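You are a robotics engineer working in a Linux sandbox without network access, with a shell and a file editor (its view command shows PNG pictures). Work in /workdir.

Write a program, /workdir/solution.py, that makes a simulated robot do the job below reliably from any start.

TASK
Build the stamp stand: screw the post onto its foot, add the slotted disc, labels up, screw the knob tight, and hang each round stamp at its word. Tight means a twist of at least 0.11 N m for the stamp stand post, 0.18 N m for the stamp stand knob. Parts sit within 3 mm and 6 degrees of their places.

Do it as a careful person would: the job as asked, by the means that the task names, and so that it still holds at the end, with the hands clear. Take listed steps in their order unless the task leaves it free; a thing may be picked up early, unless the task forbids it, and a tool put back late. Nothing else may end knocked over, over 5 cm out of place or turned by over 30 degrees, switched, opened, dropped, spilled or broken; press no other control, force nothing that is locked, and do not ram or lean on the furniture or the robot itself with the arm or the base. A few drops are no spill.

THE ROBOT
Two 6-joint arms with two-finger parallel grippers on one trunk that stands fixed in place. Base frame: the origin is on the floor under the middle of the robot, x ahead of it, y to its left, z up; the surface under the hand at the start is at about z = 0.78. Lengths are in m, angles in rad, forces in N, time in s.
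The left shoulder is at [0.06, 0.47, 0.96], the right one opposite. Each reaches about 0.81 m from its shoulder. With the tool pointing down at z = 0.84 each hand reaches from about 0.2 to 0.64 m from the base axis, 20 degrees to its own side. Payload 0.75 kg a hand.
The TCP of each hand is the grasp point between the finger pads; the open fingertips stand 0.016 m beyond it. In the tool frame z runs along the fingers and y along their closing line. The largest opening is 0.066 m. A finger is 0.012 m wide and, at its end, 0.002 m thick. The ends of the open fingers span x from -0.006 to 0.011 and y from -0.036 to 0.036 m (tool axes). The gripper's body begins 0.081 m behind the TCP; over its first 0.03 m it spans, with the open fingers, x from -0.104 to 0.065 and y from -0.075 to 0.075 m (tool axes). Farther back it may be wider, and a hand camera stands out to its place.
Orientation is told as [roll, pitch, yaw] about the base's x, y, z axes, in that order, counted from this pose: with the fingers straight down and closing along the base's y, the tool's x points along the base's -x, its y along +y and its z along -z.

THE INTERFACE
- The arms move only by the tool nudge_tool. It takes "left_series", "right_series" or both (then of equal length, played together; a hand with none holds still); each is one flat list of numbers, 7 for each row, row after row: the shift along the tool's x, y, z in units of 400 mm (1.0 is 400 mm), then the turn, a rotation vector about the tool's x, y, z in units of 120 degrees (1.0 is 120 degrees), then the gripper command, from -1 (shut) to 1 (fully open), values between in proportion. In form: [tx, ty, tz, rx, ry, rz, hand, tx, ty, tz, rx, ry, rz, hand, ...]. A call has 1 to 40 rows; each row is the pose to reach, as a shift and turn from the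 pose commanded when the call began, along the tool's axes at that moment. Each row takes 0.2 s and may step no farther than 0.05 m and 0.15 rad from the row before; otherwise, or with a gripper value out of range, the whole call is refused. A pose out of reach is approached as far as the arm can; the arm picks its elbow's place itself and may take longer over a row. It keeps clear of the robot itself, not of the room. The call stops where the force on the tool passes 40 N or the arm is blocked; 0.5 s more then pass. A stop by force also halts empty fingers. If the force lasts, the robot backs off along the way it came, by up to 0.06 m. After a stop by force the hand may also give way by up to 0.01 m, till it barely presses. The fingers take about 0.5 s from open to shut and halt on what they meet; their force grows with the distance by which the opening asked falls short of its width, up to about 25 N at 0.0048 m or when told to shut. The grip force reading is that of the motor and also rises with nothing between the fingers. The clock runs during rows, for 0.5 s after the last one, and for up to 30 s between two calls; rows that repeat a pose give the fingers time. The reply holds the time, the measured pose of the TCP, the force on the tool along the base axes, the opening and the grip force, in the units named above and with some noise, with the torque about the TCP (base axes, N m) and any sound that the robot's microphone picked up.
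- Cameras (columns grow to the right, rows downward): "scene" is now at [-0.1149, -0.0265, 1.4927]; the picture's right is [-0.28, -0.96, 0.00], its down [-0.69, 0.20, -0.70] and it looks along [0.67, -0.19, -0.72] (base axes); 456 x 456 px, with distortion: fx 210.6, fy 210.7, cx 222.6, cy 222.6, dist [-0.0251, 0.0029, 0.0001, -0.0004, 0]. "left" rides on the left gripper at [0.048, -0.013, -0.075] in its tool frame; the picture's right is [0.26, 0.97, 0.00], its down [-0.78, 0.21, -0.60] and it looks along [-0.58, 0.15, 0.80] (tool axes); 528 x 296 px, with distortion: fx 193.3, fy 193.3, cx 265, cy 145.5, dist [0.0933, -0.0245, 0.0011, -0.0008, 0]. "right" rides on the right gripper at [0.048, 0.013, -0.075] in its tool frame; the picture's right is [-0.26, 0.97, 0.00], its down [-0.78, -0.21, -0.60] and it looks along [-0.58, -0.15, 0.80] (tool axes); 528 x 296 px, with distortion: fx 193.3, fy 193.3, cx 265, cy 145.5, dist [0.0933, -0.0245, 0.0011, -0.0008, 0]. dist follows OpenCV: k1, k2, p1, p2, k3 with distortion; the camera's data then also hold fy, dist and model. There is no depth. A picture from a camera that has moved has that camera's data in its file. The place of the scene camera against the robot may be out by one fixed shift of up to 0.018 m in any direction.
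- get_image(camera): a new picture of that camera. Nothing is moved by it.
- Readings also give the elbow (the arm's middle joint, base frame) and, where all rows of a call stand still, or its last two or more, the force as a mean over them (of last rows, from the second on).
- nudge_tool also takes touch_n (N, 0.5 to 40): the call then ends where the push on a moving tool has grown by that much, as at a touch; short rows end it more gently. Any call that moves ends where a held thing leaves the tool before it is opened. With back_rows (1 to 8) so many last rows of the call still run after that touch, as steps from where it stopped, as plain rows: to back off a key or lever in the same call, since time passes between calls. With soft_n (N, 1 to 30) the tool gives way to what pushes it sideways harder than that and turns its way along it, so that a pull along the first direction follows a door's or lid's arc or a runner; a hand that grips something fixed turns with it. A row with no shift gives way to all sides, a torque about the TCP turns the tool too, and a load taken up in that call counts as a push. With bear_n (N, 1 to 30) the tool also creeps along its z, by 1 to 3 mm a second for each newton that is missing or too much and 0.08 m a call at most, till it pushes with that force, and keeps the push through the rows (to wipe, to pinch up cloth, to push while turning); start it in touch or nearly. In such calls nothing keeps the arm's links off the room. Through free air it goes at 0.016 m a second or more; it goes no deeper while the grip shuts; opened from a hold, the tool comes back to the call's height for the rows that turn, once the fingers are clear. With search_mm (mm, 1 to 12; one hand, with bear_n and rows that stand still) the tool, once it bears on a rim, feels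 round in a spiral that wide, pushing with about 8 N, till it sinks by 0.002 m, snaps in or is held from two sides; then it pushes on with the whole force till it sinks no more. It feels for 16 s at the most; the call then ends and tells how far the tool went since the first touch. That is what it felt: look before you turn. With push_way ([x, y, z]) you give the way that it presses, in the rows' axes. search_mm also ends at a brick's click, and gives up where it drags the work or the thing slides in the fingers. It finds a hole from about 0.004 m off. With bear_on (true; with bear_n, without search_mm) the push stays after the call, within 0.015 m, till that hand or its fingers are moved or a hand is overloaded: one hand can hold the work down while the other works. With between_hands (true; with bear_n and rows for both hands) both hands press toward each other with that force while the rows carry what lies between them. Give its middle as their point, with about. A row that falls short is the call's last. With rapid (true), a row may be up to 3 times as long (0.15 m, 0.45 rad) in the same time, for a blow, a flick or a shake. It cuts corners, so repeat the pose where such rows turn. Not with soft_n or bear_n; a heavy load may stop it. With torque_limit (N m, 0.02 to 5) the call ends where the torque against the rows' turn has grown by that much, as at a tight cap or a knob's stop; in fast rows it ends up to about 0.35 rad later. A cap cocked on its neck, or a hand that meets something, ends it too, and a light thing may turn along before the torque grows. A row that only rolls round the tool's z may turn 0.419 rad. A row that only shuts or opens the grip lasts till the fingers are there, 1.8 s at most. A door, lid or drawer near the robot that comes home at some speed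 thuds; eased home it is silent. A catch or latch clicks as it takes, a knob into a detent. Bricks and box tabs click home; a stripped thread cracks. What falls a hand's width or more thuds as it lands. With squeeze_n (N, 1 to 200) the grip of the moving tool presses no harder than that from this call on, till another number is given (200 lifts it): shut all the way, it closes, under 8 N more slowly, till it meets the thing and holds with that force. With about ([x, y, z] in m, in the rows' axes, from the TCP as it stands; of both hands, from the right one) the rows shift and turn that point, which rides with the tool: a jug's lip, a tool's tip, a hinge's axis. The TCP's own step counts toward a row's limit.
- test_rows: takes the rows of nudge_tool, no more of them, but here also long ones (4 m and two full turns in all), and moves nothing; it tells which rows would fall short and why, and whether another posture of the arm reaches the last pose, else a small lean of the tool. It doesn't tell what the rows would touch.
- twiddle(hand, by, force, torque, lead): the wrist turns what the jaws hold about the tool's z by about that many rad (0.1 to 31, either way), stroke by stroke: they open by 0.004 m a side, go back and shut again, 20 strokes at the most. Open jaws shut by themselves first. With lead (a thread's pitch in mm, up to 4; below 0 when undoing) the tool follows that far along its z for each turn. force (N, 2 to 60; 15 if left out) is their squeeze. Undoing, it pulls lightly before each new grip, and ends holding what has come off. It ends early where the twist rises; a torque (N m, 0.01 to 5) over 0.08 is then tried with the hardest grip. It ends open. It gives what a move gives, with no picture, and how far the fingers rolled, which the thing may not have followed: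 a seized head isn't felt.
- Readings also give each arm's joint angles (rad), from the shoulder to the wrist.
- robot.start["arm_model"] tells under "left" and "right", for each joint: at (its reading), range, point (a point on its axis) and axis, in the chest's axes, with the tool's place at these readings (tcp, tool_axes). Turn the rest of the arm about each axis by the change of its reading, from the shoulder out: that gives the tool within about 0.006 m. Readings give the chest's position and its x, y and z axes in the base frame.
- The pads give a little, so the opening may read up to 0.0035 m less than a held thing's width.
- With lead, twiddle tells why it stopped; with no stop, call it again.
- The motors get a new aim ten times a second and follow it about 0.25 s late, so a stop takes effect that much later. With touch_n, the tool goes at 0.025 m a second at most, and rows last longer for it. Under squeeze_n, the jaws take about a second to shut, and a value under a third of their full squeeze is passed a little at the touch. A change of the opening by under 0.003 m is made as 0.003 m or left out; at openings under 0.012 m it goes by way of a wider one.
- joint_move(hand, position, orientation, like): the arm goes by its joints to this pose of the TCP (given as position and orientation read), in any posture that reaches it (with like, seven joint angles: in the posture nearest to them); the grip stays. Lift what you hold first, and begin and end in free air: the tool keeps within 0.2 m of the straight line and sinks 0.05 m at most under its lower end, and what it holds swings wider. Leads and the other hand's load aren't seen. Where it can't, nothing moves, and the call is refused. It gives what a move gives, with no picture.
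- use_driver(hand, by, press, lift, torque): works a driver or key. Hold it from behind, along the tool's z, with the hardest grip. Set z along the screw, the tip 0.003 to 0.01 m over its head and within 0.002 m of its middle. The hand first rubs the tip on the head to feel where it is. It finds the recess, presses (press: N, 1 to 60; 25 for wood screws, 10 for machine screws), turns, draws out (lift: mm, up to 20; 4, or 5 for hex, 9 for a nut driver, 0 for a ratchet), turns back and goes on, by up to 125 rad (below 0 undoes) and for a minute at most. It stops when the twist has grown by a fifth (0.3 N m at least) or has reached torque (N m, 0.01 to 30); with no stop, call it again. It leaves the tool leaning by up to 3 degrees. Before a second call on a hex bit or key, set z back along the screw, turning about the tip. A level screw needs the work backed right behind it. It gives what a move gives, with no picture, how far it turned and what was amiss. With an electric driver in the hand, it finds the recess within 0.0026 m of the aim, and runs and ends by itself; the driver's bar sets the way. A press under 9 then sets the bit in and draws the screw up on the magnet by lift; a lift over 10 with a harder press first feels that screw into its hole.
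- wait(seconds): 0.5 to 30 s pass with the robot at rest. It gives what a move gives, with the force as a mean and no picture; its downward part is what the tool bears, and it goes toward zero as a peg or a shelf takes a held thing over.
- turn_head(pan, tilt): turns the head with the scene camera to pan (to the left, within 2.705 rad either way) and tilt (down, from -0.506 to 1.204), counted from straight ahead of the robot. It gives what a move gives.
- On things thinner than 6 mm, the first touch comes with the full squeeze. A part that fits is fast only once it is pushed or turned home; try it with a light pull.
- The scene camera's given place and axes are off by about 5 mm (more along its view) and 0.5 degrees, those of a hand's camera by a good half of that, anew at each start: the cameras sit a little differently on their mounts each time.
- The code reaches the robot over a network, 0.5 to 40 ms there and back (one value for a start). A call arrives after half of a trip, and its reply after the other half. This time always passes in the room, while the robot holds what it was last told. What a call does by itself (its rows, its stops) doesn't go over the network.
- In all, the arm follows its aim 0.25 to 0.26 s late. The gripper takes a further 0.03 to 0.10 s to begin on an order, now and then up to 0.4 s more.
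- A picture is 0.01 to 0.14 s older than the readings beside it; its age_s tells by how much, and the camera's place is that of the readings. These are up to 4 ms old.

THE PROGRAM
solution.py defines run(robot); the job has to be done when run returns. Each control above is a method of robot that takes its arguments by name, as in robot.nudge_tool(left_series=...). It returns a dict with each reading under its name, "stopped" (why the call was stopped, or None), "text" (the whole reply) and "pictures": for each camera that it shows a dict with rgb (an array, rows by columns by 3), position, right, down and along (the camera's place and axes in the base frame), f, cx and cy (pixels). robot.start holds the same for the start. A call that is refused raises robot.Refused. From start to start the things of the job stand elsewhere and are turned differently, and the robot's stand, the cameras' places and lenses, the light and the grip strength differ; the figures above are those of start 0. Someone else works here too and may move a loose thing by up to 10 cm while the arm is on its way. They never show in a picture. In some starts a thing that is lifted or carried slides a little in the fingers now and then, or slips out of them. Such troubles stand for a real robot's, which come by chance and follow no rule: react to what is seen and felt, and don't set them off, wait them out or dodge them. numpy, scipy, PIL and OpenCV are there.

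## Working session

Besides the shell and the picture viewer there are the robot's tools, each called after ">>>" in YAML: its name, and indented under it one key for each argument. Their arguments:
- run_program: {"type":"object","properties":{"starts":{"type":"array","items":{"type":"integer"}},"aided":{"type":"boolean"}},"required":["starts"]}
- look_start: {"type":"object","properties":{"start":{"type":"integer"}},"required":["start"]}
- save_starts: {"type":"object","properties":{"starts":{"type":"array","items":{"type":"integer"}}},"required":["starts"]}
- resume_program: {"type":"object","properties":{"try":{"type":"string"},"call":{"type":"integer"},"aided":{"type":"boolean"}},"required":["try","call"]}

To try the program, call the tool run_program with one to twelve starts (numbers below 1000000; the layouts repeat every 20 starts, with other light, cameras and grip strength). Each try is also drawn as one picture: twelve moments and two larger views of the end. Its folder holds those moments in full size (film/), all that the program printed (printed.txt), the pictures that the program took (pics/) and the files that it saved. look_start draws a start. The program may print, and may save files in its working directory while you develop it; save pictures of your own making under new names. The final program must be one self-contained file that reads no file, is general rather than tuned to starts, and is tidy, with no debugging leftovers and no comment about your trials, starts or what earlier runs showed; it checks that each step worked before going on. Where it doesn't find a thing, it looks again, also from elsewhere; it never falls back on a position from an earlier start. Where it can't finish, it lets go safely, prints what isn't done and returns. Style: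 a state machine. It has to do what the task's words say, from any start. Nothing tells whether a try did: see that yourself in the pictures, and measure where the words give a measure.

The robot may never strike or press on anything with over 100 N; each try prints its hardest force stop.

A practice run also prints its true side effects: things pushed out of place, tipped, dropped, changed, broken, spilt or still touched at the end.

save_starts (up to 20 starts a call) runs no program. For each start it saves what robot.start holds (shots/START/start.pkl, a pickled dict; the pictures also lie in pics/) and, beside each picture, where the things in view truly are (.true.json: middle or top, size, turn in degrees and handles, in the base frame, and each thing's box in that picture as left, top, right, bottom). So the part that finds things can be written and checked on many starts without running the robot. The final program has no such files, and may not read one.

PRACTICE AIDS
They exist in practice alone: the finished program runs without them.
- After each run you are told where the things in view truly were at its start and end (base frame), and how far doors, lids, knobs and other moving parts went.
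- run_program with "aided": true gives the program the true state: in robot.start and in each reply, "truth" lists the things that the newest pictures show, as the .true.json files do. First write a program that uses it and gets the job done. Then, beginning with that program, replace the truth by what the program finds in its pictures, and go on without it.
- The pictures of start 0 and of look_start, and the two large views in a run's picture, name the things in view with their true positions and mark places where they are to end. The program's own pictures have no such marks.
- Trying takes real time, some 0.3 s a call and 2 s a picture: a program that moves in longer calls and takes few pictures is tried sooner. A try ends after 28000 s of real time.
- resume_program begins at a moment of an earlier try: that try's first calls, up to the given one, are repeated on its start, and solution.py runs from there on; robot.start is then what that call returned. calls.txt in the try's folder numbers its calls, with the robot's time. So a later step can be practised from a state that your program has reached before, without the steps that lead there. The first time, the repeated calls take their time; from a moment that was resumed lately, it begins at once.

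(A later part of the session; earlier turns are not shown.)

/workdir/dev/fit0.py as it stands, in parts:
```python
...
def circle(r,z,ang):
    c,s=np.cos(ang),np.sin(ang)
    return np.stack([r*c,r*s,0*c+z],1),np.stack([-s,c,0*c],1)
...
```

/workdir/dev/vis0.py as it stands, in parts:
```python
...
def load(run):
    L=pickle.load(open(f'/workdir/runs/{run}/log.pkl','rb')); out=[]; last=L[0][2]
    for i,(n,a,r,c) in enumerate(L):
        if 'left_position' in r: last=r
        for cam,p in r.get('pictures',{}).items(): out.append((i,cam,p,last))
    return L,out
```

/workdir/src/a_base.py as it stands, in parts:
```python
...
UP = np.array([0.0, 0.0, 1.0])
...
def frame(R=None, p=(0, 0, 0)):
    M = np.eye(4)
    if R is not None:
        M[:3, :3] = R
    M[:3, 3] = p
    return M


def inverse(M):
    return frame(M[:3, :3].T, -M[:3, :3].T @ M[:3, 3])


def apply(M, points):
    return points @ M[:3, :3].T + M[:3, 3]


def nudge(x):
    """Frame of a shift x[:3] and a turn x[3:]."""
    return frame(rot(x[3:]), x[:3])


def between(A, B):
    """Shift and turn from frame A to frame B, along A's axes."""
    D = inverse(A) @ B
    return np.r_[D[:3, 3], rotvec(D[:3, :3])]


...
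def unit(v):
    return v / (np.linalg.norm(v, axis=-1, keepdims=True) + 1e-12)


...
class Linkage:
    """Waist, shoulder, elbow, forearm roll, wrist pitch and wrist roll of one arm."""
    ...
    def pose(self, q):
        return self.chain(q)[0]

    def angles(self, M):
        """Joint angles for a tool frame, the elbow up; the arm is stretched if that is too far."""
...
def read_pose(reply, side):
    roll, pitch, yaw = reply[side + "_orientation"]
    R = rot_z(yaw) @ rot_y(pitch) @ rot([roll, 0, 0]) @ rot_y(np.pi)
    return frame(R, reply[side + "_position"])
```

View /workdir/v/a.png

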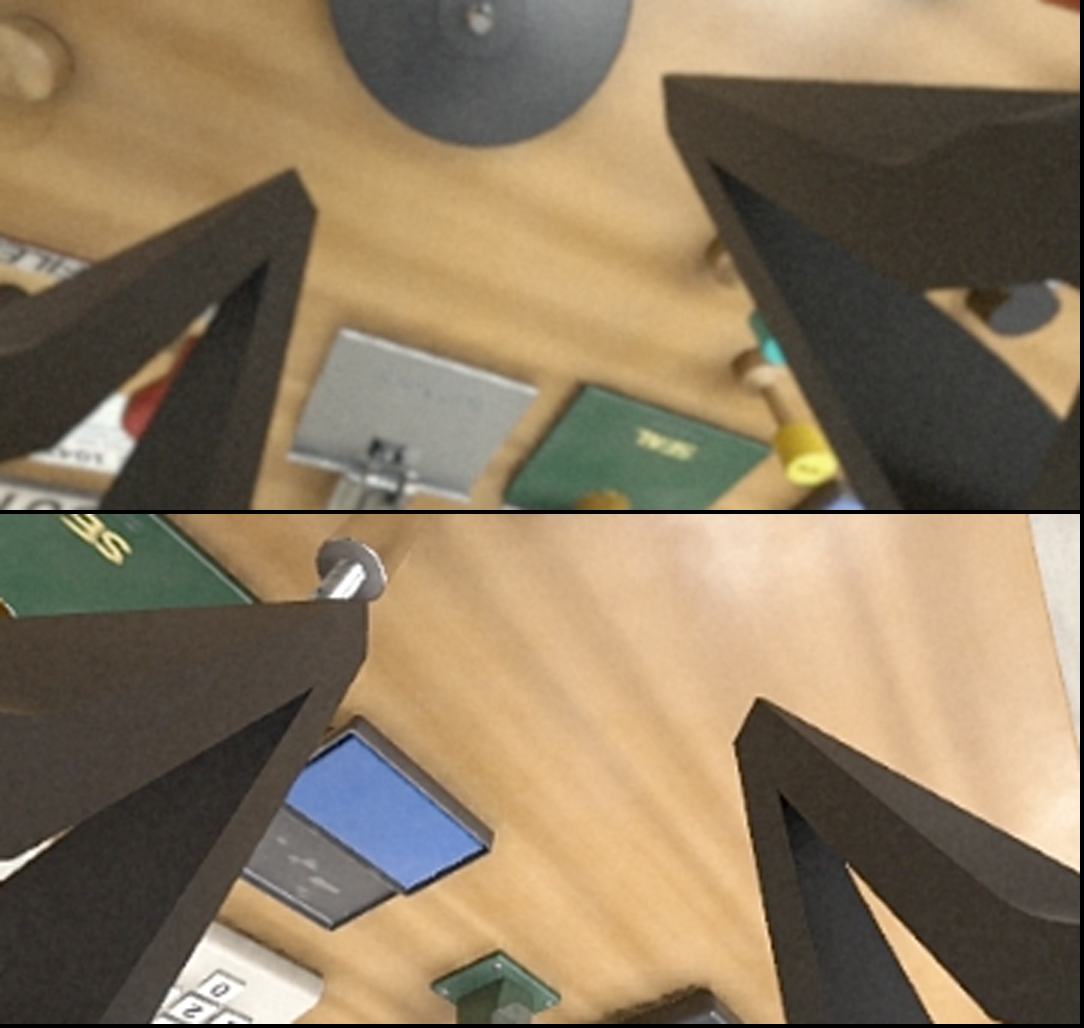

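```bash
cd /workdir; cat > src/b_vision.py <<'E'
from a_base import *  # BUILD
# ---------------------------------------------------------------- pictures

WOOD = np.array([0.92, 0.70, 0.47])
# Hue (degrees), saturation and brightness of each material, in light that shows the desk as WOOD.
PAINTS = {
    "void": ((-14, 10), (0.45, 1.0), (0.4, 9)),
    "rush": ((14, 31), (0.62, 1.0), (0.75, 9)),
    "due": ((44, 62), (0.5, 1.0), (0.6, 9)),
    "posted": ((115, 155), (0.3, 1.0), (0.35, 9)),
    "sent": ((168, 195), (0.4, 1.0), (0.4, 9)),
    "copy": ((210, 235), (0.42, 1.0), (0.4, 9)),
    "audit": ((250, 285), (0.3, 1.0), (0.4, 9)),
    "draft": ((305, 345), (0.18, 0.6), (0.7, 9)),
    "final": (None, (-1, 0.16), (0.85, 9)),
    "credit": (None, (-1, 0.3), (-1, 0.5)),
    "black": (None, (-1, 0.3), (-1, 0.6)),
    "steel": (None, (-1, 0.27), (0.3, 9)),
    "plate": (None, (-1, 0.18), (0.65, 9)),
    "finger": (None, (-1, 2), (-1, 0.42)),
    "wood": ((24, 39), (0.2, 0.72), (0.45, 9)),
}
WORDS = tuple(PAINTS)[:10]


def window(x, limits, soft):
    return np.clip(np.minimum(x - limits[0], limits[1] - x) / soft + 0.5, 0, 1)


class View:
    """One picture of a hand's camera, with the arm's state when it was taken."""

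    def __init__(self, picture, arm):
        self.arm, self.angles, self.opening = arm, arm.angles.copy(), arm.opening
        self.rgb = picture["rgb"].astype(np.float32)
        self.size = np.array(self.rgb.shape[1::-1])
        self.focal = np.array([picture["f"], picture.get("fy", picture["f"])])
        self.centre = np.array([picture["cx"], picture["cy"]])
        self.lens = np.array(picture.get("dist", np.zeros(5)), float)
        self.maps = {}
        self.mask_fingers()
        self.balance()

    @property
    def camera(self):
        return self.arm.pose_at(self.angles) @ self.arm.mount

    def pixels(self, points):
        """Where points given in the camera's frame show in the picture."""
        depth = np.maximum(points[..., 2], 1e-3)
        x, y = points[..., 0] / depth, points[..., 1] / depth
        k1, k2, p1, p2, k3 = self.lens
        r2 = np.minimum(x * x + y * y, 3.5)
        gain = 1 + r2 * (k1 + r2 * (k2 + r2 * k3))
        bent = (x * gain + 2 * p1 * x * y + p2 * (r2 + 2 * x * x),
                y * gain + 2 * p2 * x * y + p1 * (r2 + 2 * y * y))
        return np.clip(np.stack(bent, -1), -9, 9) * self.focal + self.centre

    def project(self, points):
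        return self.pixels(apply(inverse(self.camera), points))

    @staticmethod
    def sample(image, uv, method=cv2.INTER_LINEAR):
        grid = uv.reshape(-1, uv.shape[-2], 2).astype(np.float32)
        values = cv2.remap(image, grid, None, method, borderMode=cv2.BORDER_CONSTANT)
        return values.reshape(uv.shape[:-1] + image.shape[2:])

    def mask_fingers(self):
        """self.clear is 1 where the picture shows the room and not the hand."""
        self.clear = np.zeros(self.rgb.shape[:2], np.float32)
        self.clear[2:-2, 2:-2] = 1
        self.inside = self.clear.copy()
        for corners in Fingers(self.opening).blocks():
            uv = self.pixels(apply(inverse(self.arm.mount), corners))
            hull = cv2.convexHull(np.round(uv).astype(np.int32))
            cv2.fillConvexPoly(self.clear, hull, 0)
            cv2.polylines(self.clear, [hull], True, 0, 5)

    def balance(self):
        """Takes the colour of the light from the desk's wood, or from the last picture of it."""
        hue, saturation, value = cv2.split(cv2.cvtColor(self.rgb, cv2.COLOR_RGB2HSV))
        wooden = (abs(hue - 31) < 9) & (saturation > 0.35) & (value > 60) & (self.clear > 0)
        if wooden.sum() > 4000 or self.arm.light is None and wooden.any():
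            self.arm.light = np.median(self.rgb[wooden], axis=0) / WOOD
        light = self.arm.light if self.arm.light is not None else np.full(3, 200.0)
        self.colours = cv2.GaussianBlur(self.rgb / light.astype(np.float32), (0, 0), 0.6)
        self.hsv = cv2.split(cv2.cvtColor(self.colours, cv2.COLOR_RGB2HSV))

    def likeness(self, paint):
        """How much each pixel looks like the material, from 0 to 1."""
        if paint not in self.maps:
            hues, saturations, values = PAINTS[paint]
            like = window(self.hsv[1], saturations, 0.12) * window(self.hsv[2], values, 0.2)
            if hues:
                middle, half = (hues[0] + hues[1]) / 2, (hues[1] - hues[0]) / 2
                like *= window((self.hsv[0] - middle + 180) % 360 - 180, (-half, half), half / 2)
            self.maps[paint] = like.astype(np.float32)
        return self.maps[paint]


# ---------------------------------------------------------------- shapes

class Edges:
    """Points on a shape's edges, each with the edge's way, the way into the part and its paint."""

    def __init__(self):
        self.rows, self.paints = [], []

    def add(self, points, along, inward, paint=None, keep=slice(None)):
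        rows = np.hstack(np.broadcast_arrays(points, along, inward))[keep]
        self.rows.append(rows)
        self.paints += [paint or ""] * len(rows)

    def line(self, a, b, count, inward, paint=None):
        a, b = np.asarray(a, float), np.asarray(b, float)
        shares = (np.arange(count)[:, None] + 0.5) / count
        self.add(a + (b - a) * shares, unit(b - a), np.asarray(inward, float), paint)

    def arrays(self):
        rows = np.vstack(self.rows)
        return rows[:, :3], rows[:, 3:6], rows[:, 6:], np.array(self.paints)


def spokes(angles):
    """Radial and tangential directions at these angles."""
    cos, sin = np.cos(angles), np.sin(angles)
    return np.stack([cos, sin, 0 * cos], -1), np.stack([-sin, cos, 0 * cos], -1)


def seen_past(points, eye, radius, bottom, top):
    """True where the line of sight misses an upright cylinder about the origin."""
    ray = eye - points
    rise = np.where(abs(ray[:, 2]) < 1e-9, 1e-9, ray[:, 2])
    a, b = (bottom - points[:, 2]) / rise, (top - points[:, 2]) / rise
    first, last = np.clip(np.minimum(a, b), 0, 1), np.clip(np.maximum(a, b), 0, 1)
    nearest = -(points[:, :2] * ray[:, :2]).sum(1) / ((ray[:, :2] ** 2).sum(1) + 1e-12)
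    passing = points[:, :2] + np.clip(nearest, first, last)[:, None] * ray[:, :2]
    return (last <= first) | (np.linalg.norm(passing, axis=1) > radius)


class Turned:
    """A stack of cylinders: radius, bottom, top, edge rounding (mm), paint, outlines that show."""

    def __init__(self, *pieces):
        self.pieces = [(*(np.array(piece[:4]) / 1000), *piece[4:]) for piece in pieces]
        self.radius = max(piece[0] for piece in self.pieces)
        self.height = max(piece[2] for piece in self.pieces)

    def edges(self, eye):
        found = Edges()
        distance, bearing = np.hypot(eye[0], eye[1]), np.arctan2(eye[1], eye[0])
        for piece in self.pieces:
            radius, bottom, top, rounding, paint, outlines = piece
            own = Edges()
            count = int(np.clip(radius * 2600, 12, 90))
            out, along = spokes(np.arange(count) * 2 * np.pi / count)
            facing = out @ eye > radius
            for name, z, end in (("top", top, 1), ("bottom", bottom, -1)):
                core = out * (radius - rounding) + UP * (z - end * rounding)
                normal = unit(np.cross(along, eye - core))
                normal *= np.sign((normal * (out + end * UP)).sum(1))[:, None]
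                shows = facing != (end * (eye[2] - z) > 0)
                own.add(core + rounding * normal, along, -normal, paint, shows & (name in outlines))
            if "side" in outlines and distance > 1.5 * radius:
                for out in spokes(bearing + np.arccos(radius / distance) * np.array([-1, 1]))[0]:
                    own.line(out * radius + UP * (bottom + rounding), out * radius + UP * (top - rounding),
                             int(np.clip((top - bottom) * 300, 2, 16)), -out, paint)
            points, along, inward, _ = own.arrays()
            shows = np.ones(len(points), bool)
            for other in self.pieces:
                if other is not piece:
                    shows &= seen_past(points, eye, other[0] + 0.0004, other[1] + 0.0004, other[2] - 0.0004)
            found.add(points, along, inward, paint, shows)
        return found.arrays()


class Disc:
    """The slotted disc; its x axis runs along a label and that label's slot."""
    radius, height = 0.084, 0.02
    PLATE, LIP, HUB, HOLE = 0.0042, 0.0056, 0.013, 0.00425
    LABEL = (0.02415, 0.0561, 0.00595)
    SLOT = (0.06205, 0.077, 0.00555)

    def edges(self, eye):
        found = Edges()
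        (near, far, wide), (end, mouth, half) = self.LABEL, self.SLOT
        level = UP * self.PLATE
        for k in range(10):
            x, y = spokes(k * np.pi / 5)
            for side in (-1, 1):
                found.line(level + (near + 0.002) * x + side * wide * y,
                           level + (far - 0.002) * x + side * wide * y, 4, side * y, "plate")
                if side * eye @ y > half:
                    found.line(level + (end + 0.002) * x + side * half * y,
                               level + mouth * x + side * half * y, 4, side * y, "plate")
            found.line(level + far * x - 0.004 * y, level + far * x + 0.004 * y, 2, x, "plate")
            found.line(level + near * x - 0.004 * y, level + near * x + 0.004 * y, 2, -x)
            if eye @ x < end:
                found.line(level + end * x - 0.0035 * y, level + end * x + 0.0035 * y, 2, -x, "plate")
            out, along = spokes((k + 0.5) * np.pi / 5 + np.array([-0.15, -0.07, 0.07, 0.15]))
            found.add(out * self.radius + UP * self.LIP, along, -out, "plate", out @ eye < 0.07)
        points, along, inward, paints = found.arrays()
        shows = seen_past(points, eye, 0.016, 0, 0.04)
        return points[shows], along[shows], inward[shows], paints[shows]


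class Fingers:
    """The two fingers, in the tool's frame."""
    TIP, NEAR, FAR, INNER, OUTER = 0.016, 0.006, -0.006, 0.0, 0.002
    NEAR_SLOPE, FAR_SLOPE, OUTER_SLOPE = 0.33, -0.33, 0.34

    def __init__(self, opening):
        self.half = opening / 2

    def corner(self, side, near, outer, back):
        x = self.NEAR + self.NEAR_SLOPE * back if near else self.FAR + self.FAR_SLOPE * back
        y = self.OUTER + self.OUTER_SLOPE * back if outer else self.INNER
        return np.array([x, side * (self.half + y), self.TIP - back])

    def blocks(self):
        return [np.array([self.corner(side, near, outer, back) for near in (0, 1) for outer in (0, 1)
                          for back in (0, 0.02, 0.04, 0.055, 0.068)]) for side in (-1, 1)]

    def edges(self, eye):
        found = Edges()
        for side in (-1, 1):
            found.line(self.corner(side, 1, 1, 0.003), self.corner(side, 1, 1, 0.03), 12, [-1, 0, 0], "finger")
            if side * eye[1] < self.half - 0.005:
                found.line(self.corner(side, 0, 0, 0.003), self.corner(side, 0, 0, 0.04), 12, [0, side, 0], "finger")
                a, b = self.corner(side, 0, 0, 0), self.corner(side, 1, 0, 0)
                found.line(0.85 * a + 0.15 * b, 0.15 * a + 0.85 * b, 6, [0, side, 0], "finger")
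        return found.arrays()


def stamp_shape(word):
    return Turned((14, 2, 15, 1.5, None, "top side bottom"), (4.4, 15, 50, 0, None, "side"),
                  (11, 50, 69, 1.5, word, "top side bottom"))


SHAPES = {word: stamp_shape(word) for word in WORDS}
SHAPES["foot"] = Turned((56, 0, 9, 1.5, "black", "top side bottom"), (16, 12, 23, 1, None, "top"),
                        (3.9, 23, 34, 0.7, None, "top side"))
SHAPES["post"] = Turned((10, 0, 85.5, 0.3, None, "side bottom"), (10, 85.5, 87, 0.2, "steel", "top bottom"),
                        (3.9, 87, 116, 0.7, "steel", "top side"))
SHAPES["knob"] = Turned((15, 0, 18, 1, "black", "top side bottom"))
SHAPES["disc"] = Disc()


# ---------------------------------------------------------------- fitting a shape to a picture

class Sight:
    """A shape fitted to one picture: its frame in the camera's, and how well that is known."""

    def __init__(self, view, shape, guess, spread, reach=6):
        """guess is the shape's frame in the camera's, spread its uncertainty along its own axes,
        and reach how many pixels it may be off."""
        self.view, self.shape, self.pose = view, shape, guess
        self.count, self.support = 0, 0.0
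        self.weight, self.pull = np.zeros((6, 6)), np.zeros(6)
        self.mask = view.inside if isinstance(shape, Fingers) else view.clear
        prior = np.diag(1 / np.asarray(spread, float) ** 2)
        if not self.trace():
            return
        residual = self.normals @ self.best_shift(reach)
        self.measure(self.uv + residual[:, None] * self.normals, np.ones(len(residual)), 3.0)
        self.improve(guess, prior)
        for span in (3.0, 2.0, 1.5):
            if not self.trace():
                return
            targets, strength = self.match(span)
            for tolerance in (span / 2, span / 3, span / 4):
                self.measure(targets, strength, tolerance)
                self.improve(guess, prior)
        self.measure(targets, strength, 0.4)
        self.hits = strength * (abs(self.misses) < 0.8)
        self.count, self.support = len(strength), self.hits.mean()

    @property
    def place(self):
        return self.view.camera @ self.pose

    def trace(self):
        """Projects the edges that show; the normals point into the part."""
        points, along, inward, paints = self.shape.edges(inverse(self.pose)[:3, 3])
        if len(points) < 8:
            return False
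        uv, ahead, within = (self.view.pixels(apply(self.pose, points + step * 1e-4)) for step in (0, along, inward))
        normals = unit((ahead - uv)[:, ::-1] * [1, -1])
        normals *= np.where(((within - uv) * normals).sum(1) < 0, -1, 1)[:, None]
        shows = (self.view.sample(self.mask, uv) > 0.99) & (apply(self.pose, points)[:, 2] > 0.02)
        self.points, self.uv, self.normals, self.paints = points[shows], uv[shows], normals[shows], paints[shows]
        self.shown = shows.mean()
        return shows.sum() >= 8

    def paint_share(self, uv):
        """How well the colour just inside each place uv[point, trial] suits its edge."""
        share = np.ones(uv.shape[:2], np.float32)
        for paint in set(self.paints) - {""}:
            rows = self.paints == paint
            inner = uv[rows] + 2.0 * self.normals[rows, None]
            share[rows] = self.view.sample(self.view.likeness(paint), inner)
        return share

    def contrast(self, uv, gap, method=cv2.INTER_LINEAR):
        across = gap * self.normals[:, None]
        a, b = (self.view.sample(self.view.colours, uv + side * across, method) for side in (-1, 1))
        return a - b

    def best_shift(self, reach):
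        steps = np.arange(-int(reach), int(reach) + 1.0)
        shifts = np.stack(np.meshgrid(steps, steps), -1).reshape(-1, 2)
        uv = self.uv[:, None] + shifts
        strength = np.sqrt(np.minimum(np.linalg.norm(self.contrast(uv, 1.0), axis=2), 0.4))
        score = (strength * (0.3 + self.paint_share(uv))).mean(0)
        return shifts[np.argmax(score * (1 - 0.1 * (shifts ** 2).sum(1) / reach ** 2))]

    def match(self, span):
        """The nearest clear edge across each point, and whether there is one."""
        steps = np.arange(-span - 0.5, span + 0.51, 0.5)
        uv = self.uv[:, None] + steps[:, None] * self.normals[:, None]
        along = (self.normals[:, ::-1] * [1, -1])[:, None]
        change = sum(self.contrast(uv + side * along, 0.5, cv2.INTER_CUBIC) for side in (-0.8, 0, 0.8)) / 3
        change = np.linalg.norm(change, axis=2)
        before, peak, after = change[:, :-2], change[:, 1:-1], change[:, 2:]
        offsets = steps[1:-1] + 0.25 * np.clip((before - after) / np.minimum(before - 2 * peak + after, -1e-9), -2, 2)
        share = self.paint_share(uv[:, 1:-1])
        score = np.sqrt(peak) * (0.3 + share) * np.exp(-(offsets / span) ** 2)
        score *= (peak >= before) & (peak > after) & (peak > 0.015)
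        best = (np.arange(len(score)), score.argmax(1))
        strength = (score[best] > 0) * np.minimum(peak[best] / 0.05, 1) * (0.5 + 0.5 * share[best])
        return self.uv + offsets[best][:, None] * self.normals, strength

    def measure(self, targets, strength, tolerance):
        """The misfit's curvature and slope; blur may move all edges in or out alike."""
        seen = apply(self.pose, self.points)
        uv = self.view.pixels(seen)
        self.misses = ((uv - targets) * self.normals).sum(1)
        slope = np.stack([((self.view.pixels(seen + 1e-5 * axis) - uv) * self.normals).sum(1) / 1e-5
                          for axis in self.pose[:3, :3].T], 1)
        J = np.hstack([slope, np.cross(self.points, slope), np.ones((len(uv), 1))])
        w = strength / (tolerance ** 2 + self.misses ** 2)
        H, g = J.T @ (J * w[:, None]), J.T @ (w * self.misses)
        blur = H[:6, 6] / (H[6, 6] + 1 / 0.2 ** 2)
        self.weight, self.pull = H[:6, :6] - np.outer(blur, H[6, :6]), g[:6] - blur * g[6]

    def improve(self, guess, prior):
        step = np.linalg.solve(self.weight + prior, self.pull + prior @ between(guess, self.pose))
        self.pose = self.pose @ nudge(-step)
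        self.pull = self.pull - self.weight @ step
E
cat > dev/dv.py <<'E'
"dev helpers"
import sys,pickle,json,glob,os; sys.path.insert(0,'/workdir/src')
from b_vision import *
np.set_printoptions(precision=2,suppress=True,linewidth=200)
class FakeArm:
    def __init__(s,start,side):
        s.side=side; s.link=Linkage([.06,.47*(1 if side=='left' else -1),.96]); s.offsets=np.zeros(6); s.light=None
        p=start['pictures'][side]; R=np.array([p['right'],p['down'],p['along']]).T; u,_,v=np.linalg.svd(R)
        s.mount=inverse(read_pose(start,side))@frame(u@v,p['position']); s.mount0=s.mount.copy(); s.update(start)
    def update(s,r): s.angles=s.link.angles(read_pose(r,s.side)); s.opening=r[s.side+'_opening']
    def pose_at(s,q): return s.link.pose(q+s.offsets)
def overlay(v,items,sc=3,box=None):
    im=cv2.resize(v.rgb.clip(0,255).astype(np.uint8)[...,::-1],None,fx=sc,fy=sc,interpolation=cv2.INTER_CUBIC)
    for s in items:
        if not s.count: continue
        uv=v.pixels(apply(s.pose,s.points))
        for u,h in zip(uv,s.hits): cv2.circle(im,tuple(np.round(((u+.5)*sc-.5)*16).astype(int)),int(5*sc+3),(0,255,0) if h>.5 else (0,255,255) if h>0 else (0,0,255),-1,cv2.LINE_AA,4)
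    if box is not None:
        x0,y0,x1,y1=[int(b*sc) for b in box]; im=cv2.copyMakeBorder(im,900,900,900,900,0)[y0+900:y1+900,x0+900:x1+900]
    return im
def tile(T,cols,name='a'):
    h=max(t.shape[0] for t in T); w=max(t.shape[1] for t in T)
    T=[cv2.copyMakeBorder(t,0,h-t.shape[0],0,w-t.shape[1],0) for t in T]
    while len(T)%cols: T.append(T[0]*0)
    cv2.imwrite(f'/workdir/v/{name}.png',np.vstack([np.hstack(T[i:i+cols]) for i in range(0,len(T),cols)]))
def oldlog(run):
    L=pickle.load(open(f'/workdir/runs/{run}/log.pkl','rb')); st=L[0][2]; arms={h:FakeArm(st,h) for h in('left','right')}; out=[]
    for i,(n,a,r,c) in enumerate(L):
        if 'left_position' in r:
            for h in arms: arms[h].update(r)
        for cam,p in r.get('pictures',{}).items():
            if cam in arms: v=View(p,arms[cam]); v.i=i; v.truth=r.get('truth'); out.append(v)
    return arms,out
E
cat > dev/u2.py <<'E'
from dv import *
T=[]
for s in (0,3,7):
    st=pickle.load(open(f'/workdir/shots/{s}/start.pkl','rb'))
    for h in('left','right'):
        a=FakeArm(st,h); v=View(st['pictures'][h],a)
        S=Sight(v,Fingers(a.opening),inverse(a.mount),[.004]*3+[.005]*3,reach=20)
        print(s,h,S.count,S.support,between(inverse(a.mount),S.pose)*1000,np.std(S.misses))
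        im=overlay(v,[S],1.3); v.arm.mount=inverse(S.pose); v.mask_fingers()
        e=cv2.resize(cv2.Canny((v.clear*255).astype(np.uint8),50,100),im.shape[1::-1]); im[e>60]=(255,255,0); T.append(im)
tile(T,2)
E
cd dev; rm -f ../v/a.png; python3 u2.py
```

```text
0 left 60 0.35646442 [-1.91 -1.17  1.45  2.28  2.86 -1.25] 1.0407954585957886
0 right 60 0.24495926 [ 2.72  3.36  2.19  0.65 -0.47 -0.67] 1.1875643192925258
3 left 60 0.34120932 [ 0.84 -1.28  2.57 -1.29  1.05  3.05] 0.9540454533761884
3 right 60 0.3657139 [ 0.29  0.2  -1.03  0.38  1.43  0.1 ] 0.9748346481522576
7 left 60 0.37047666 [-1.27  2.55 -0.19  0.36  2.21  2.05] 0.9996554376897847
7 right 60 0.3319856 [ 2.03  2.11  1.48 -1.91  1.96  2.82] 1.1082105273367249
```

View /workdir/v/a.png

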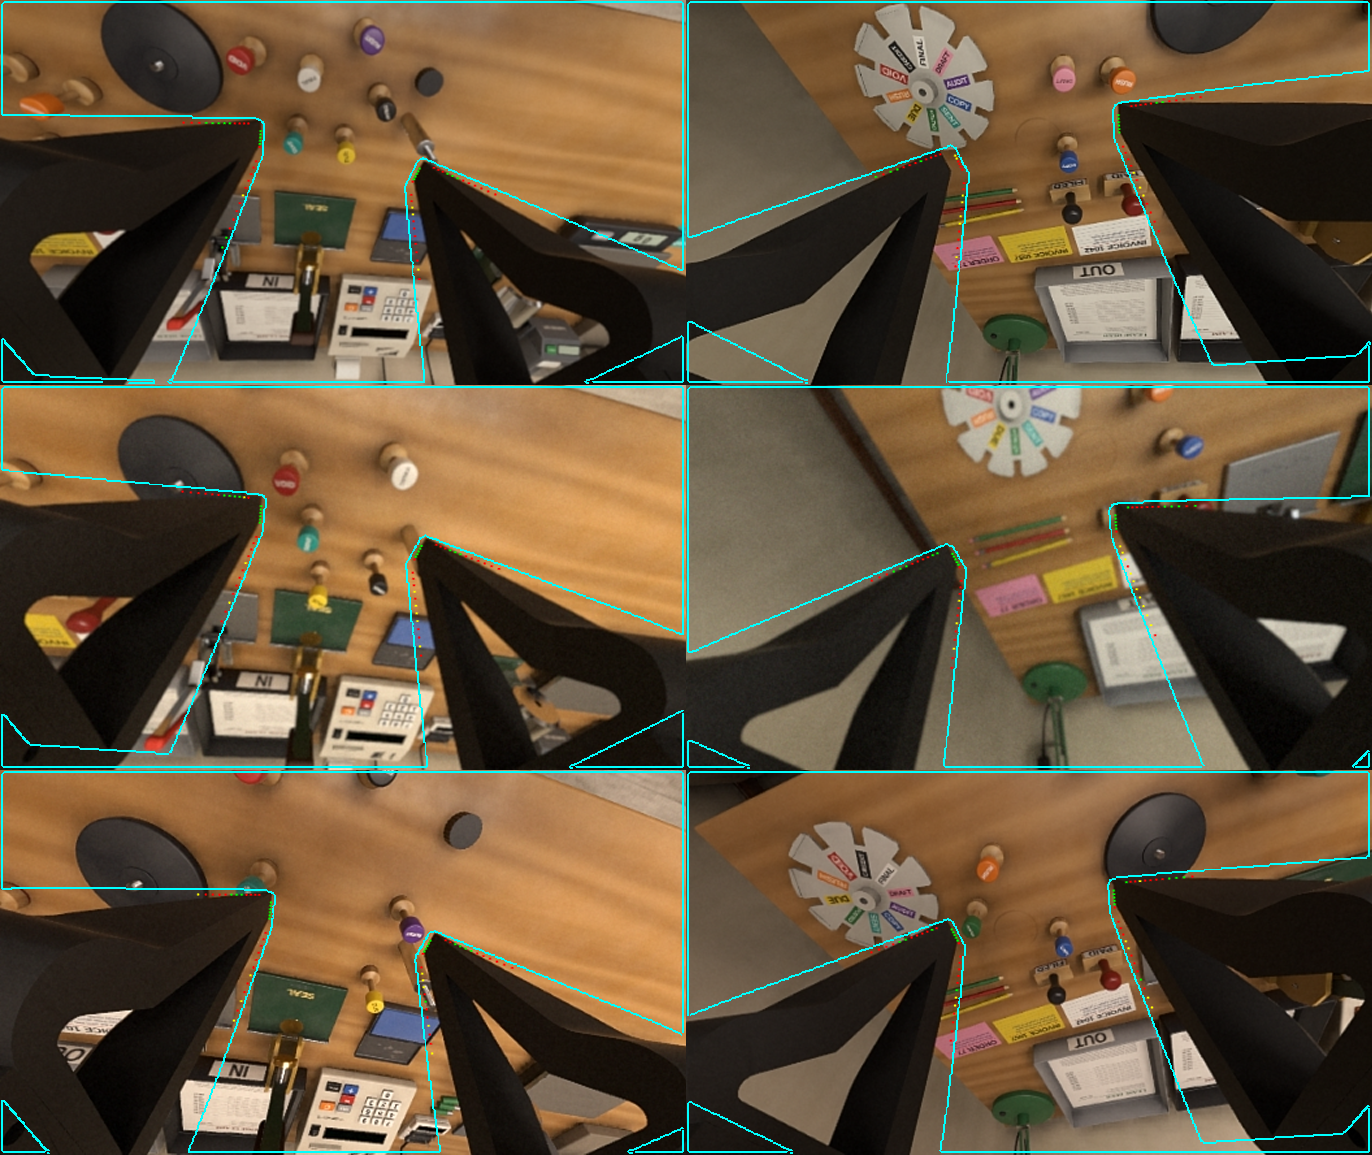

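```bash
cd /workdir/dev; cat > u3.py <<'E'
from dv import *
from scipy.optimize import least_squares
views=[]
for s in range(20):
    st=pickle.load(open(f'/workdir/shots/{s}/start.pkl','rb'))
    for h in('left','right'):
        a=FakeArm(st,h); views.append(View(st['pictures'][h],a))
for run in('005_start0','005_start4','005_start6','005_start15'):
    arms,vs=oldlog(run); vv=[v for v in vs if v.opening<0.06]; print([(v.arm.side[0],v.opening) for v in vv])
    views+=vv+[v for v in vs if v.opening>0.06][2::12]
arms=list({id(v.arm):v.arm for v in views}.values()); ai={id(a):i for i,a in enumerate(arms)}
# params mm: A near-outer: x0,y0,sx,sy ; B far-inner x0,y0,sx,sy ; tip y, z
p0=np.array([6,2,.28,.34,-6,0,-.33,.09,0.,0.])
def lines(p,half,side):
    def P(x,y,b): return np.stack([x,side*(half*1000+y),16-b],-1)/1000
    b=np.linspace(3,36,12); A=P(p[0]+p[2]*b,p[1]+p[3]*b,b)
    B=P(p[4]+p[6]*b,p[5]+p[7]*b,b)
    x=np.linspace(-4,4,6); C=P(x,p[8]+0*x,p[9]+0*x)
    return [A,B,C]
def pts(v,p,x):
    O=inverse(v.arm.mount0)@nudge(x/1000); U=[];N=[];ok=[]
    for side in(-1,1):
        for k,L in enumerate(lines(p,v.opening/2,side)):
            uv=v.pixels(apply(O,L)); t=unit(np.gradient(uv,axis=0)); U.append(uv); N.append(t[:,::-1]*[1,-1])
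            ok.append(np.full(len(uv),(k==0 or side*v.arm.mount0[1,3]<v.opening/2-.005) and v.opening>0.01))
    return np.vstack(U),np.vstack(N),np.concatenate(ok)
p=p0.copy(); X=np.zeros((len(arms),6))
for span in(22,12,6,3,2):
    M=[]
    for v in views:
        uv,n,ok=pts(v,p,X[ai[id(v.arm)]]); s=np.arange(-span,span+.1,.25)
        pr=v.sample(v.colours,uv[:,None]+s[:,None]*n[:,None],cv2.INTER_CUBIC).max(2)
        g=np.abs(pr[:,4:]-pr[:,:-4]); dark=np.minimum(np.roll(pr,6,1),np.roll(pr,-6,1))[:,2:-2]<0.4
        sc=g*dark*np.exp(-(s[2:-2]/span)**2*.5)*(1); j=sc.argmax(1); r=np.arange(len(j)); j=j.clip(1,g.shape[1]-2)
        a,b,c=g[r,j-1],g[r,j],g[r,j+1]; off=s[2:-2][j]+.125*np.clip((a-c)/np.minimum(a-2*b+c,-1e-9),-2,2)
        M.append((uv+off[:,None]*n,n,ok&(sc[r,j]>.08)))
    def res(i,p,x): m,n,ok=M[i]; return ((pts(views[i],p,x)[0]-m)*n).sum(1)[ok]
    for it in range(5):
        nP=len(p); H=np.diag(np.r_[1/np.array([2,2,1,1,2,2,1,1,2,.01])**2,np.tile(1/np.array([2,2,2,5,5,5])**2,len(arms))]); g=H@np.r_[p-p0,X.ravel()]; R=[]
        for i,v in enumerate(views):
            k=ai[id(v.arm)]; r=res(i,p,X[k]); R.append(r)
            J=np.stack([(res(i,p+1e-3*e,X[k])-r)/1e-3 for e in np.eye(nP)]+[(res(i,p,X[k]+1e-3*e)-r)/1e-3 for e in np.eye(6)],1)
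            w=1/((span/6)**2+r**2); ix=np.r_[np.arange(nP),nP+6*k+np.arange(6)]
            H[np.ix_(ix,ix)]+=J.T@(J*w[:,None]); g[ix]+=J.T@(w*r)
        d=np.linalg.solve(H,g); p-=d[:nP]; X-=d[nP:].reshape(-1,6)
    R=np.concatenate(R); print(span,np.round(p,3).tolist(),len(R),np.median(abs(R)))
for h in('left','right'):
    x=X[[a.side==h for a in arms]]; print(h,x.mean(0),x.std(0))
print(np.sqrt(np.diag(np.linalg.inv(H)))[:16])
for a,x in list(zip(arms,X))[40:]: print(a.side,between(a.mount0,inverse(inverse(a.mount0)@nudge(x/1000)))*1000, x)
for i,v in enumerate(views):
    if i>=40 and i<52: r=res(i,p,X[ai[id(v.arm)]]); print(v.opening,len(r),np.median(abs(r)))
E
python3 u3.py; python3 t5.py
```

```text
[('r', 0.05), ('r', 0.033), ('r', 0.023), ('r', 0.013), ('r', 0.0), ('l', 0.05), ('l', 0.033), ('l', 0.023), ('l', 0.013), ('l', 0.0)]
[('r', 0.0499), ('r', 0.0329), ('r', 0.0229), ('r', 0.013), ('r', 0.0), ('l', 0.0499), ('l', 0.0329), ('l', 0.0229), ('l', 0.013), ('l', 0.0)]
[('r', 0.05), ('r', 0.0329), ('r', 0.0229), ('r', 0.0129), ('r', 0.0), ('l', 0.05), ('l', 0.0329), ('l', 0.0229), ('l', 0.0129), ('l', 0.0)]
[('r', 0.0499), ('r', 0.033), ('r', 0.023), ('r', 0.0131), ('r', 0.0), ('l', 0.0499), ('l', 0.033), ('l', 0.023), ('l', 0.0131), ('l', 0.0)]
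22 [7.786, 3.094, 0.213, 0.41, -2.821, 0.358, -0.332, 0.087, 0.095, 0.0] 4368 0.3134022535090485
12 [8.016, 2.207, 0.201, 0.436, -2.144, 0.052, -0.348, 0.095, -0.003, -0.0] 4348 0.18258168381803383
6 [8.022, 1.939, 0.199, 0.442, -1.987, 0.007, -0.352, 0.096, -0.01, -0.0] 4316 0.13129075216560854
3 [7.96, 1.915, 0.199, 0.441, -1.881, -0.017, -0.356, 0.098, 0.009, -0.001] 4221 0.10979722580454984
2 [7.937, 1.987, 0.2, 0.438, -1.888, -0.022, -0.357, 0.099, -0.015, -0.001] 4117 0.10241200190081362
left [-0.09 -0.25  0.46  1.86 -0.75  2.59] [1.74 1.99 2.52 2.04 1.94 3.35]
right [ 0.33 -0.55  0.4  -0.04  0.35 -1.42] [3.24 2.12 3.61 2.28 3.62 2.43]
[0.29 0.12 0.   0.   0.29 0.04 0.   0.   0.03 0.01 0.29 0.06 0.16 2.71 2.35 1.9 ]
right [-0.18  1.26  6.37 -4.9  -2.77  2.57] [ 4.88  1.71 -4.14 -1.93  4.56 -3.72]
left [ 1.33 -0.64 -2.3   1.07  4.49  0.25] [-2.35 -1.18  1.4   3.35 -2.    2.48]
right [ 4.03  3.25 -2.61  0.83 -4.18 -3.  ] [ 1.88 -3.24  4.01 -4.76 -2.12 -0.08]
left [ 3.92 -0.75  0.12  2.1   2.8  -0.86] [-1.72 -3.85 -0.66  1.13 -2.47  2.36]
right [ 0.42 -1.05  2.44  2.27  0.77 -0.36] [ 0.57 -0.35 -2.7   0.98 -2.09  0.75]
left [-0.27 -3.9   3.06 -0.15  5.05 -2.56] [-1.29  0.17 -4.77  2.48 -0.5   5.07]
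right [-0.28  0.25 -8.48  6.94 -2.17  2.79] [-5.36 -0.92  6.57  1.71 -6.73 -3.53]
left [-1.75  2.31  0.75  2.5   7.98 -6.04] [ 2.31  0.51  0.67  2.07 -3.13  9.6 ]
0.05 56 0.05977833814322038
0.033 35 0.05808165489829146
0.023 36 0.13730044257242657
0.013 39 0.08886914396440093
0.0 0 nan
0.05 54 0.09723249545482851
0.033 38 0.10674679208839055
0.023 38 0.10320787494881617
0.013 41 0.12052517483165232
0.0 0 nan
0.066 51 0.10641698340168344
0.066 53 0.07595111135798663
004_start0 hand-eye [-4.5 -1.8  1.3  2.5 -3.7  0.3] W [-3.4  0.  11.6] off [ 18.9  23.  -29.9 -38.2  48.2   9.3] comp [  0.5   3.1 -15.    3.5]
   rms [0.2 0.4 0.2 2.  1.5 0.7]
004_start20 hand-eye [ 2.4 -0.2 -0.7 -0.9  4.3  0.3] W [-3.5  0.  13.4] off [ 19.9  40.5 -30.3 -38.3  56.6   8.4] comp [-4.1  1.5 10.9 29.7]
   rms [0.8 0.7 0.5 2.3 3.  1.5]
005_start0 hand-eye [-4.6 -1.2  4.2  4.6 -2.9  0.1] W [-6.9  0.  14.3] off [ 16.4  10.7 -15.7 -35.7  56.6   3.7] comp [-0.4  1.1 -2.6  1.8]
   rms [0.2 0.3 0.3 3.7 2.8 0.8]
005_start4 hand-eye [-1.5  3.3 -3.7  0.8  1.6 -1.1] W [ 0.8 -0.  60.2] off [ -9.4 -12.4  11.9  23.3  -9.4 -71. ] comp [ 1.1 -2.7 16.8  5. ]
   rms [0.2 0.4 0.1 1.7 1.5 1. ]
005_start6 hand-eye [-0.1  0.6  2.5 -0.7  1.8  0.5] W [ 1.4  0.  -3.7] off [ 10.4  -4.4   5.2 -20.7  -4.2  12.3] comp [ 0.6 -2.   7.   1.8]
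   rms [0.1 0.2 0.2 1.7 1.1 0.8]
005_start15 hand-eye [ 5.7  1.1 -7.9 -2.4  7.4  0.5] W [ -1.4  -0.  -24.5] off [-15.8   3.5  -2.3  37.7  15.9  12.6] comp [-0.2 -0.7  4.   1.3]
   rms [0.2 0.2 0.1 1.9 2.1 1.3]
numpy/_core/fromnumeric.py:3860: RuntimeWarning: Mean of empty slice.
  return _methods._mean(a, axis=axis, dtype=dtype,
numpy/_core/_methods.py:144: RuntimeWarning: invalid value encountered in scalar divide
  ret = ret.dtype.type(ret / rcount)
```

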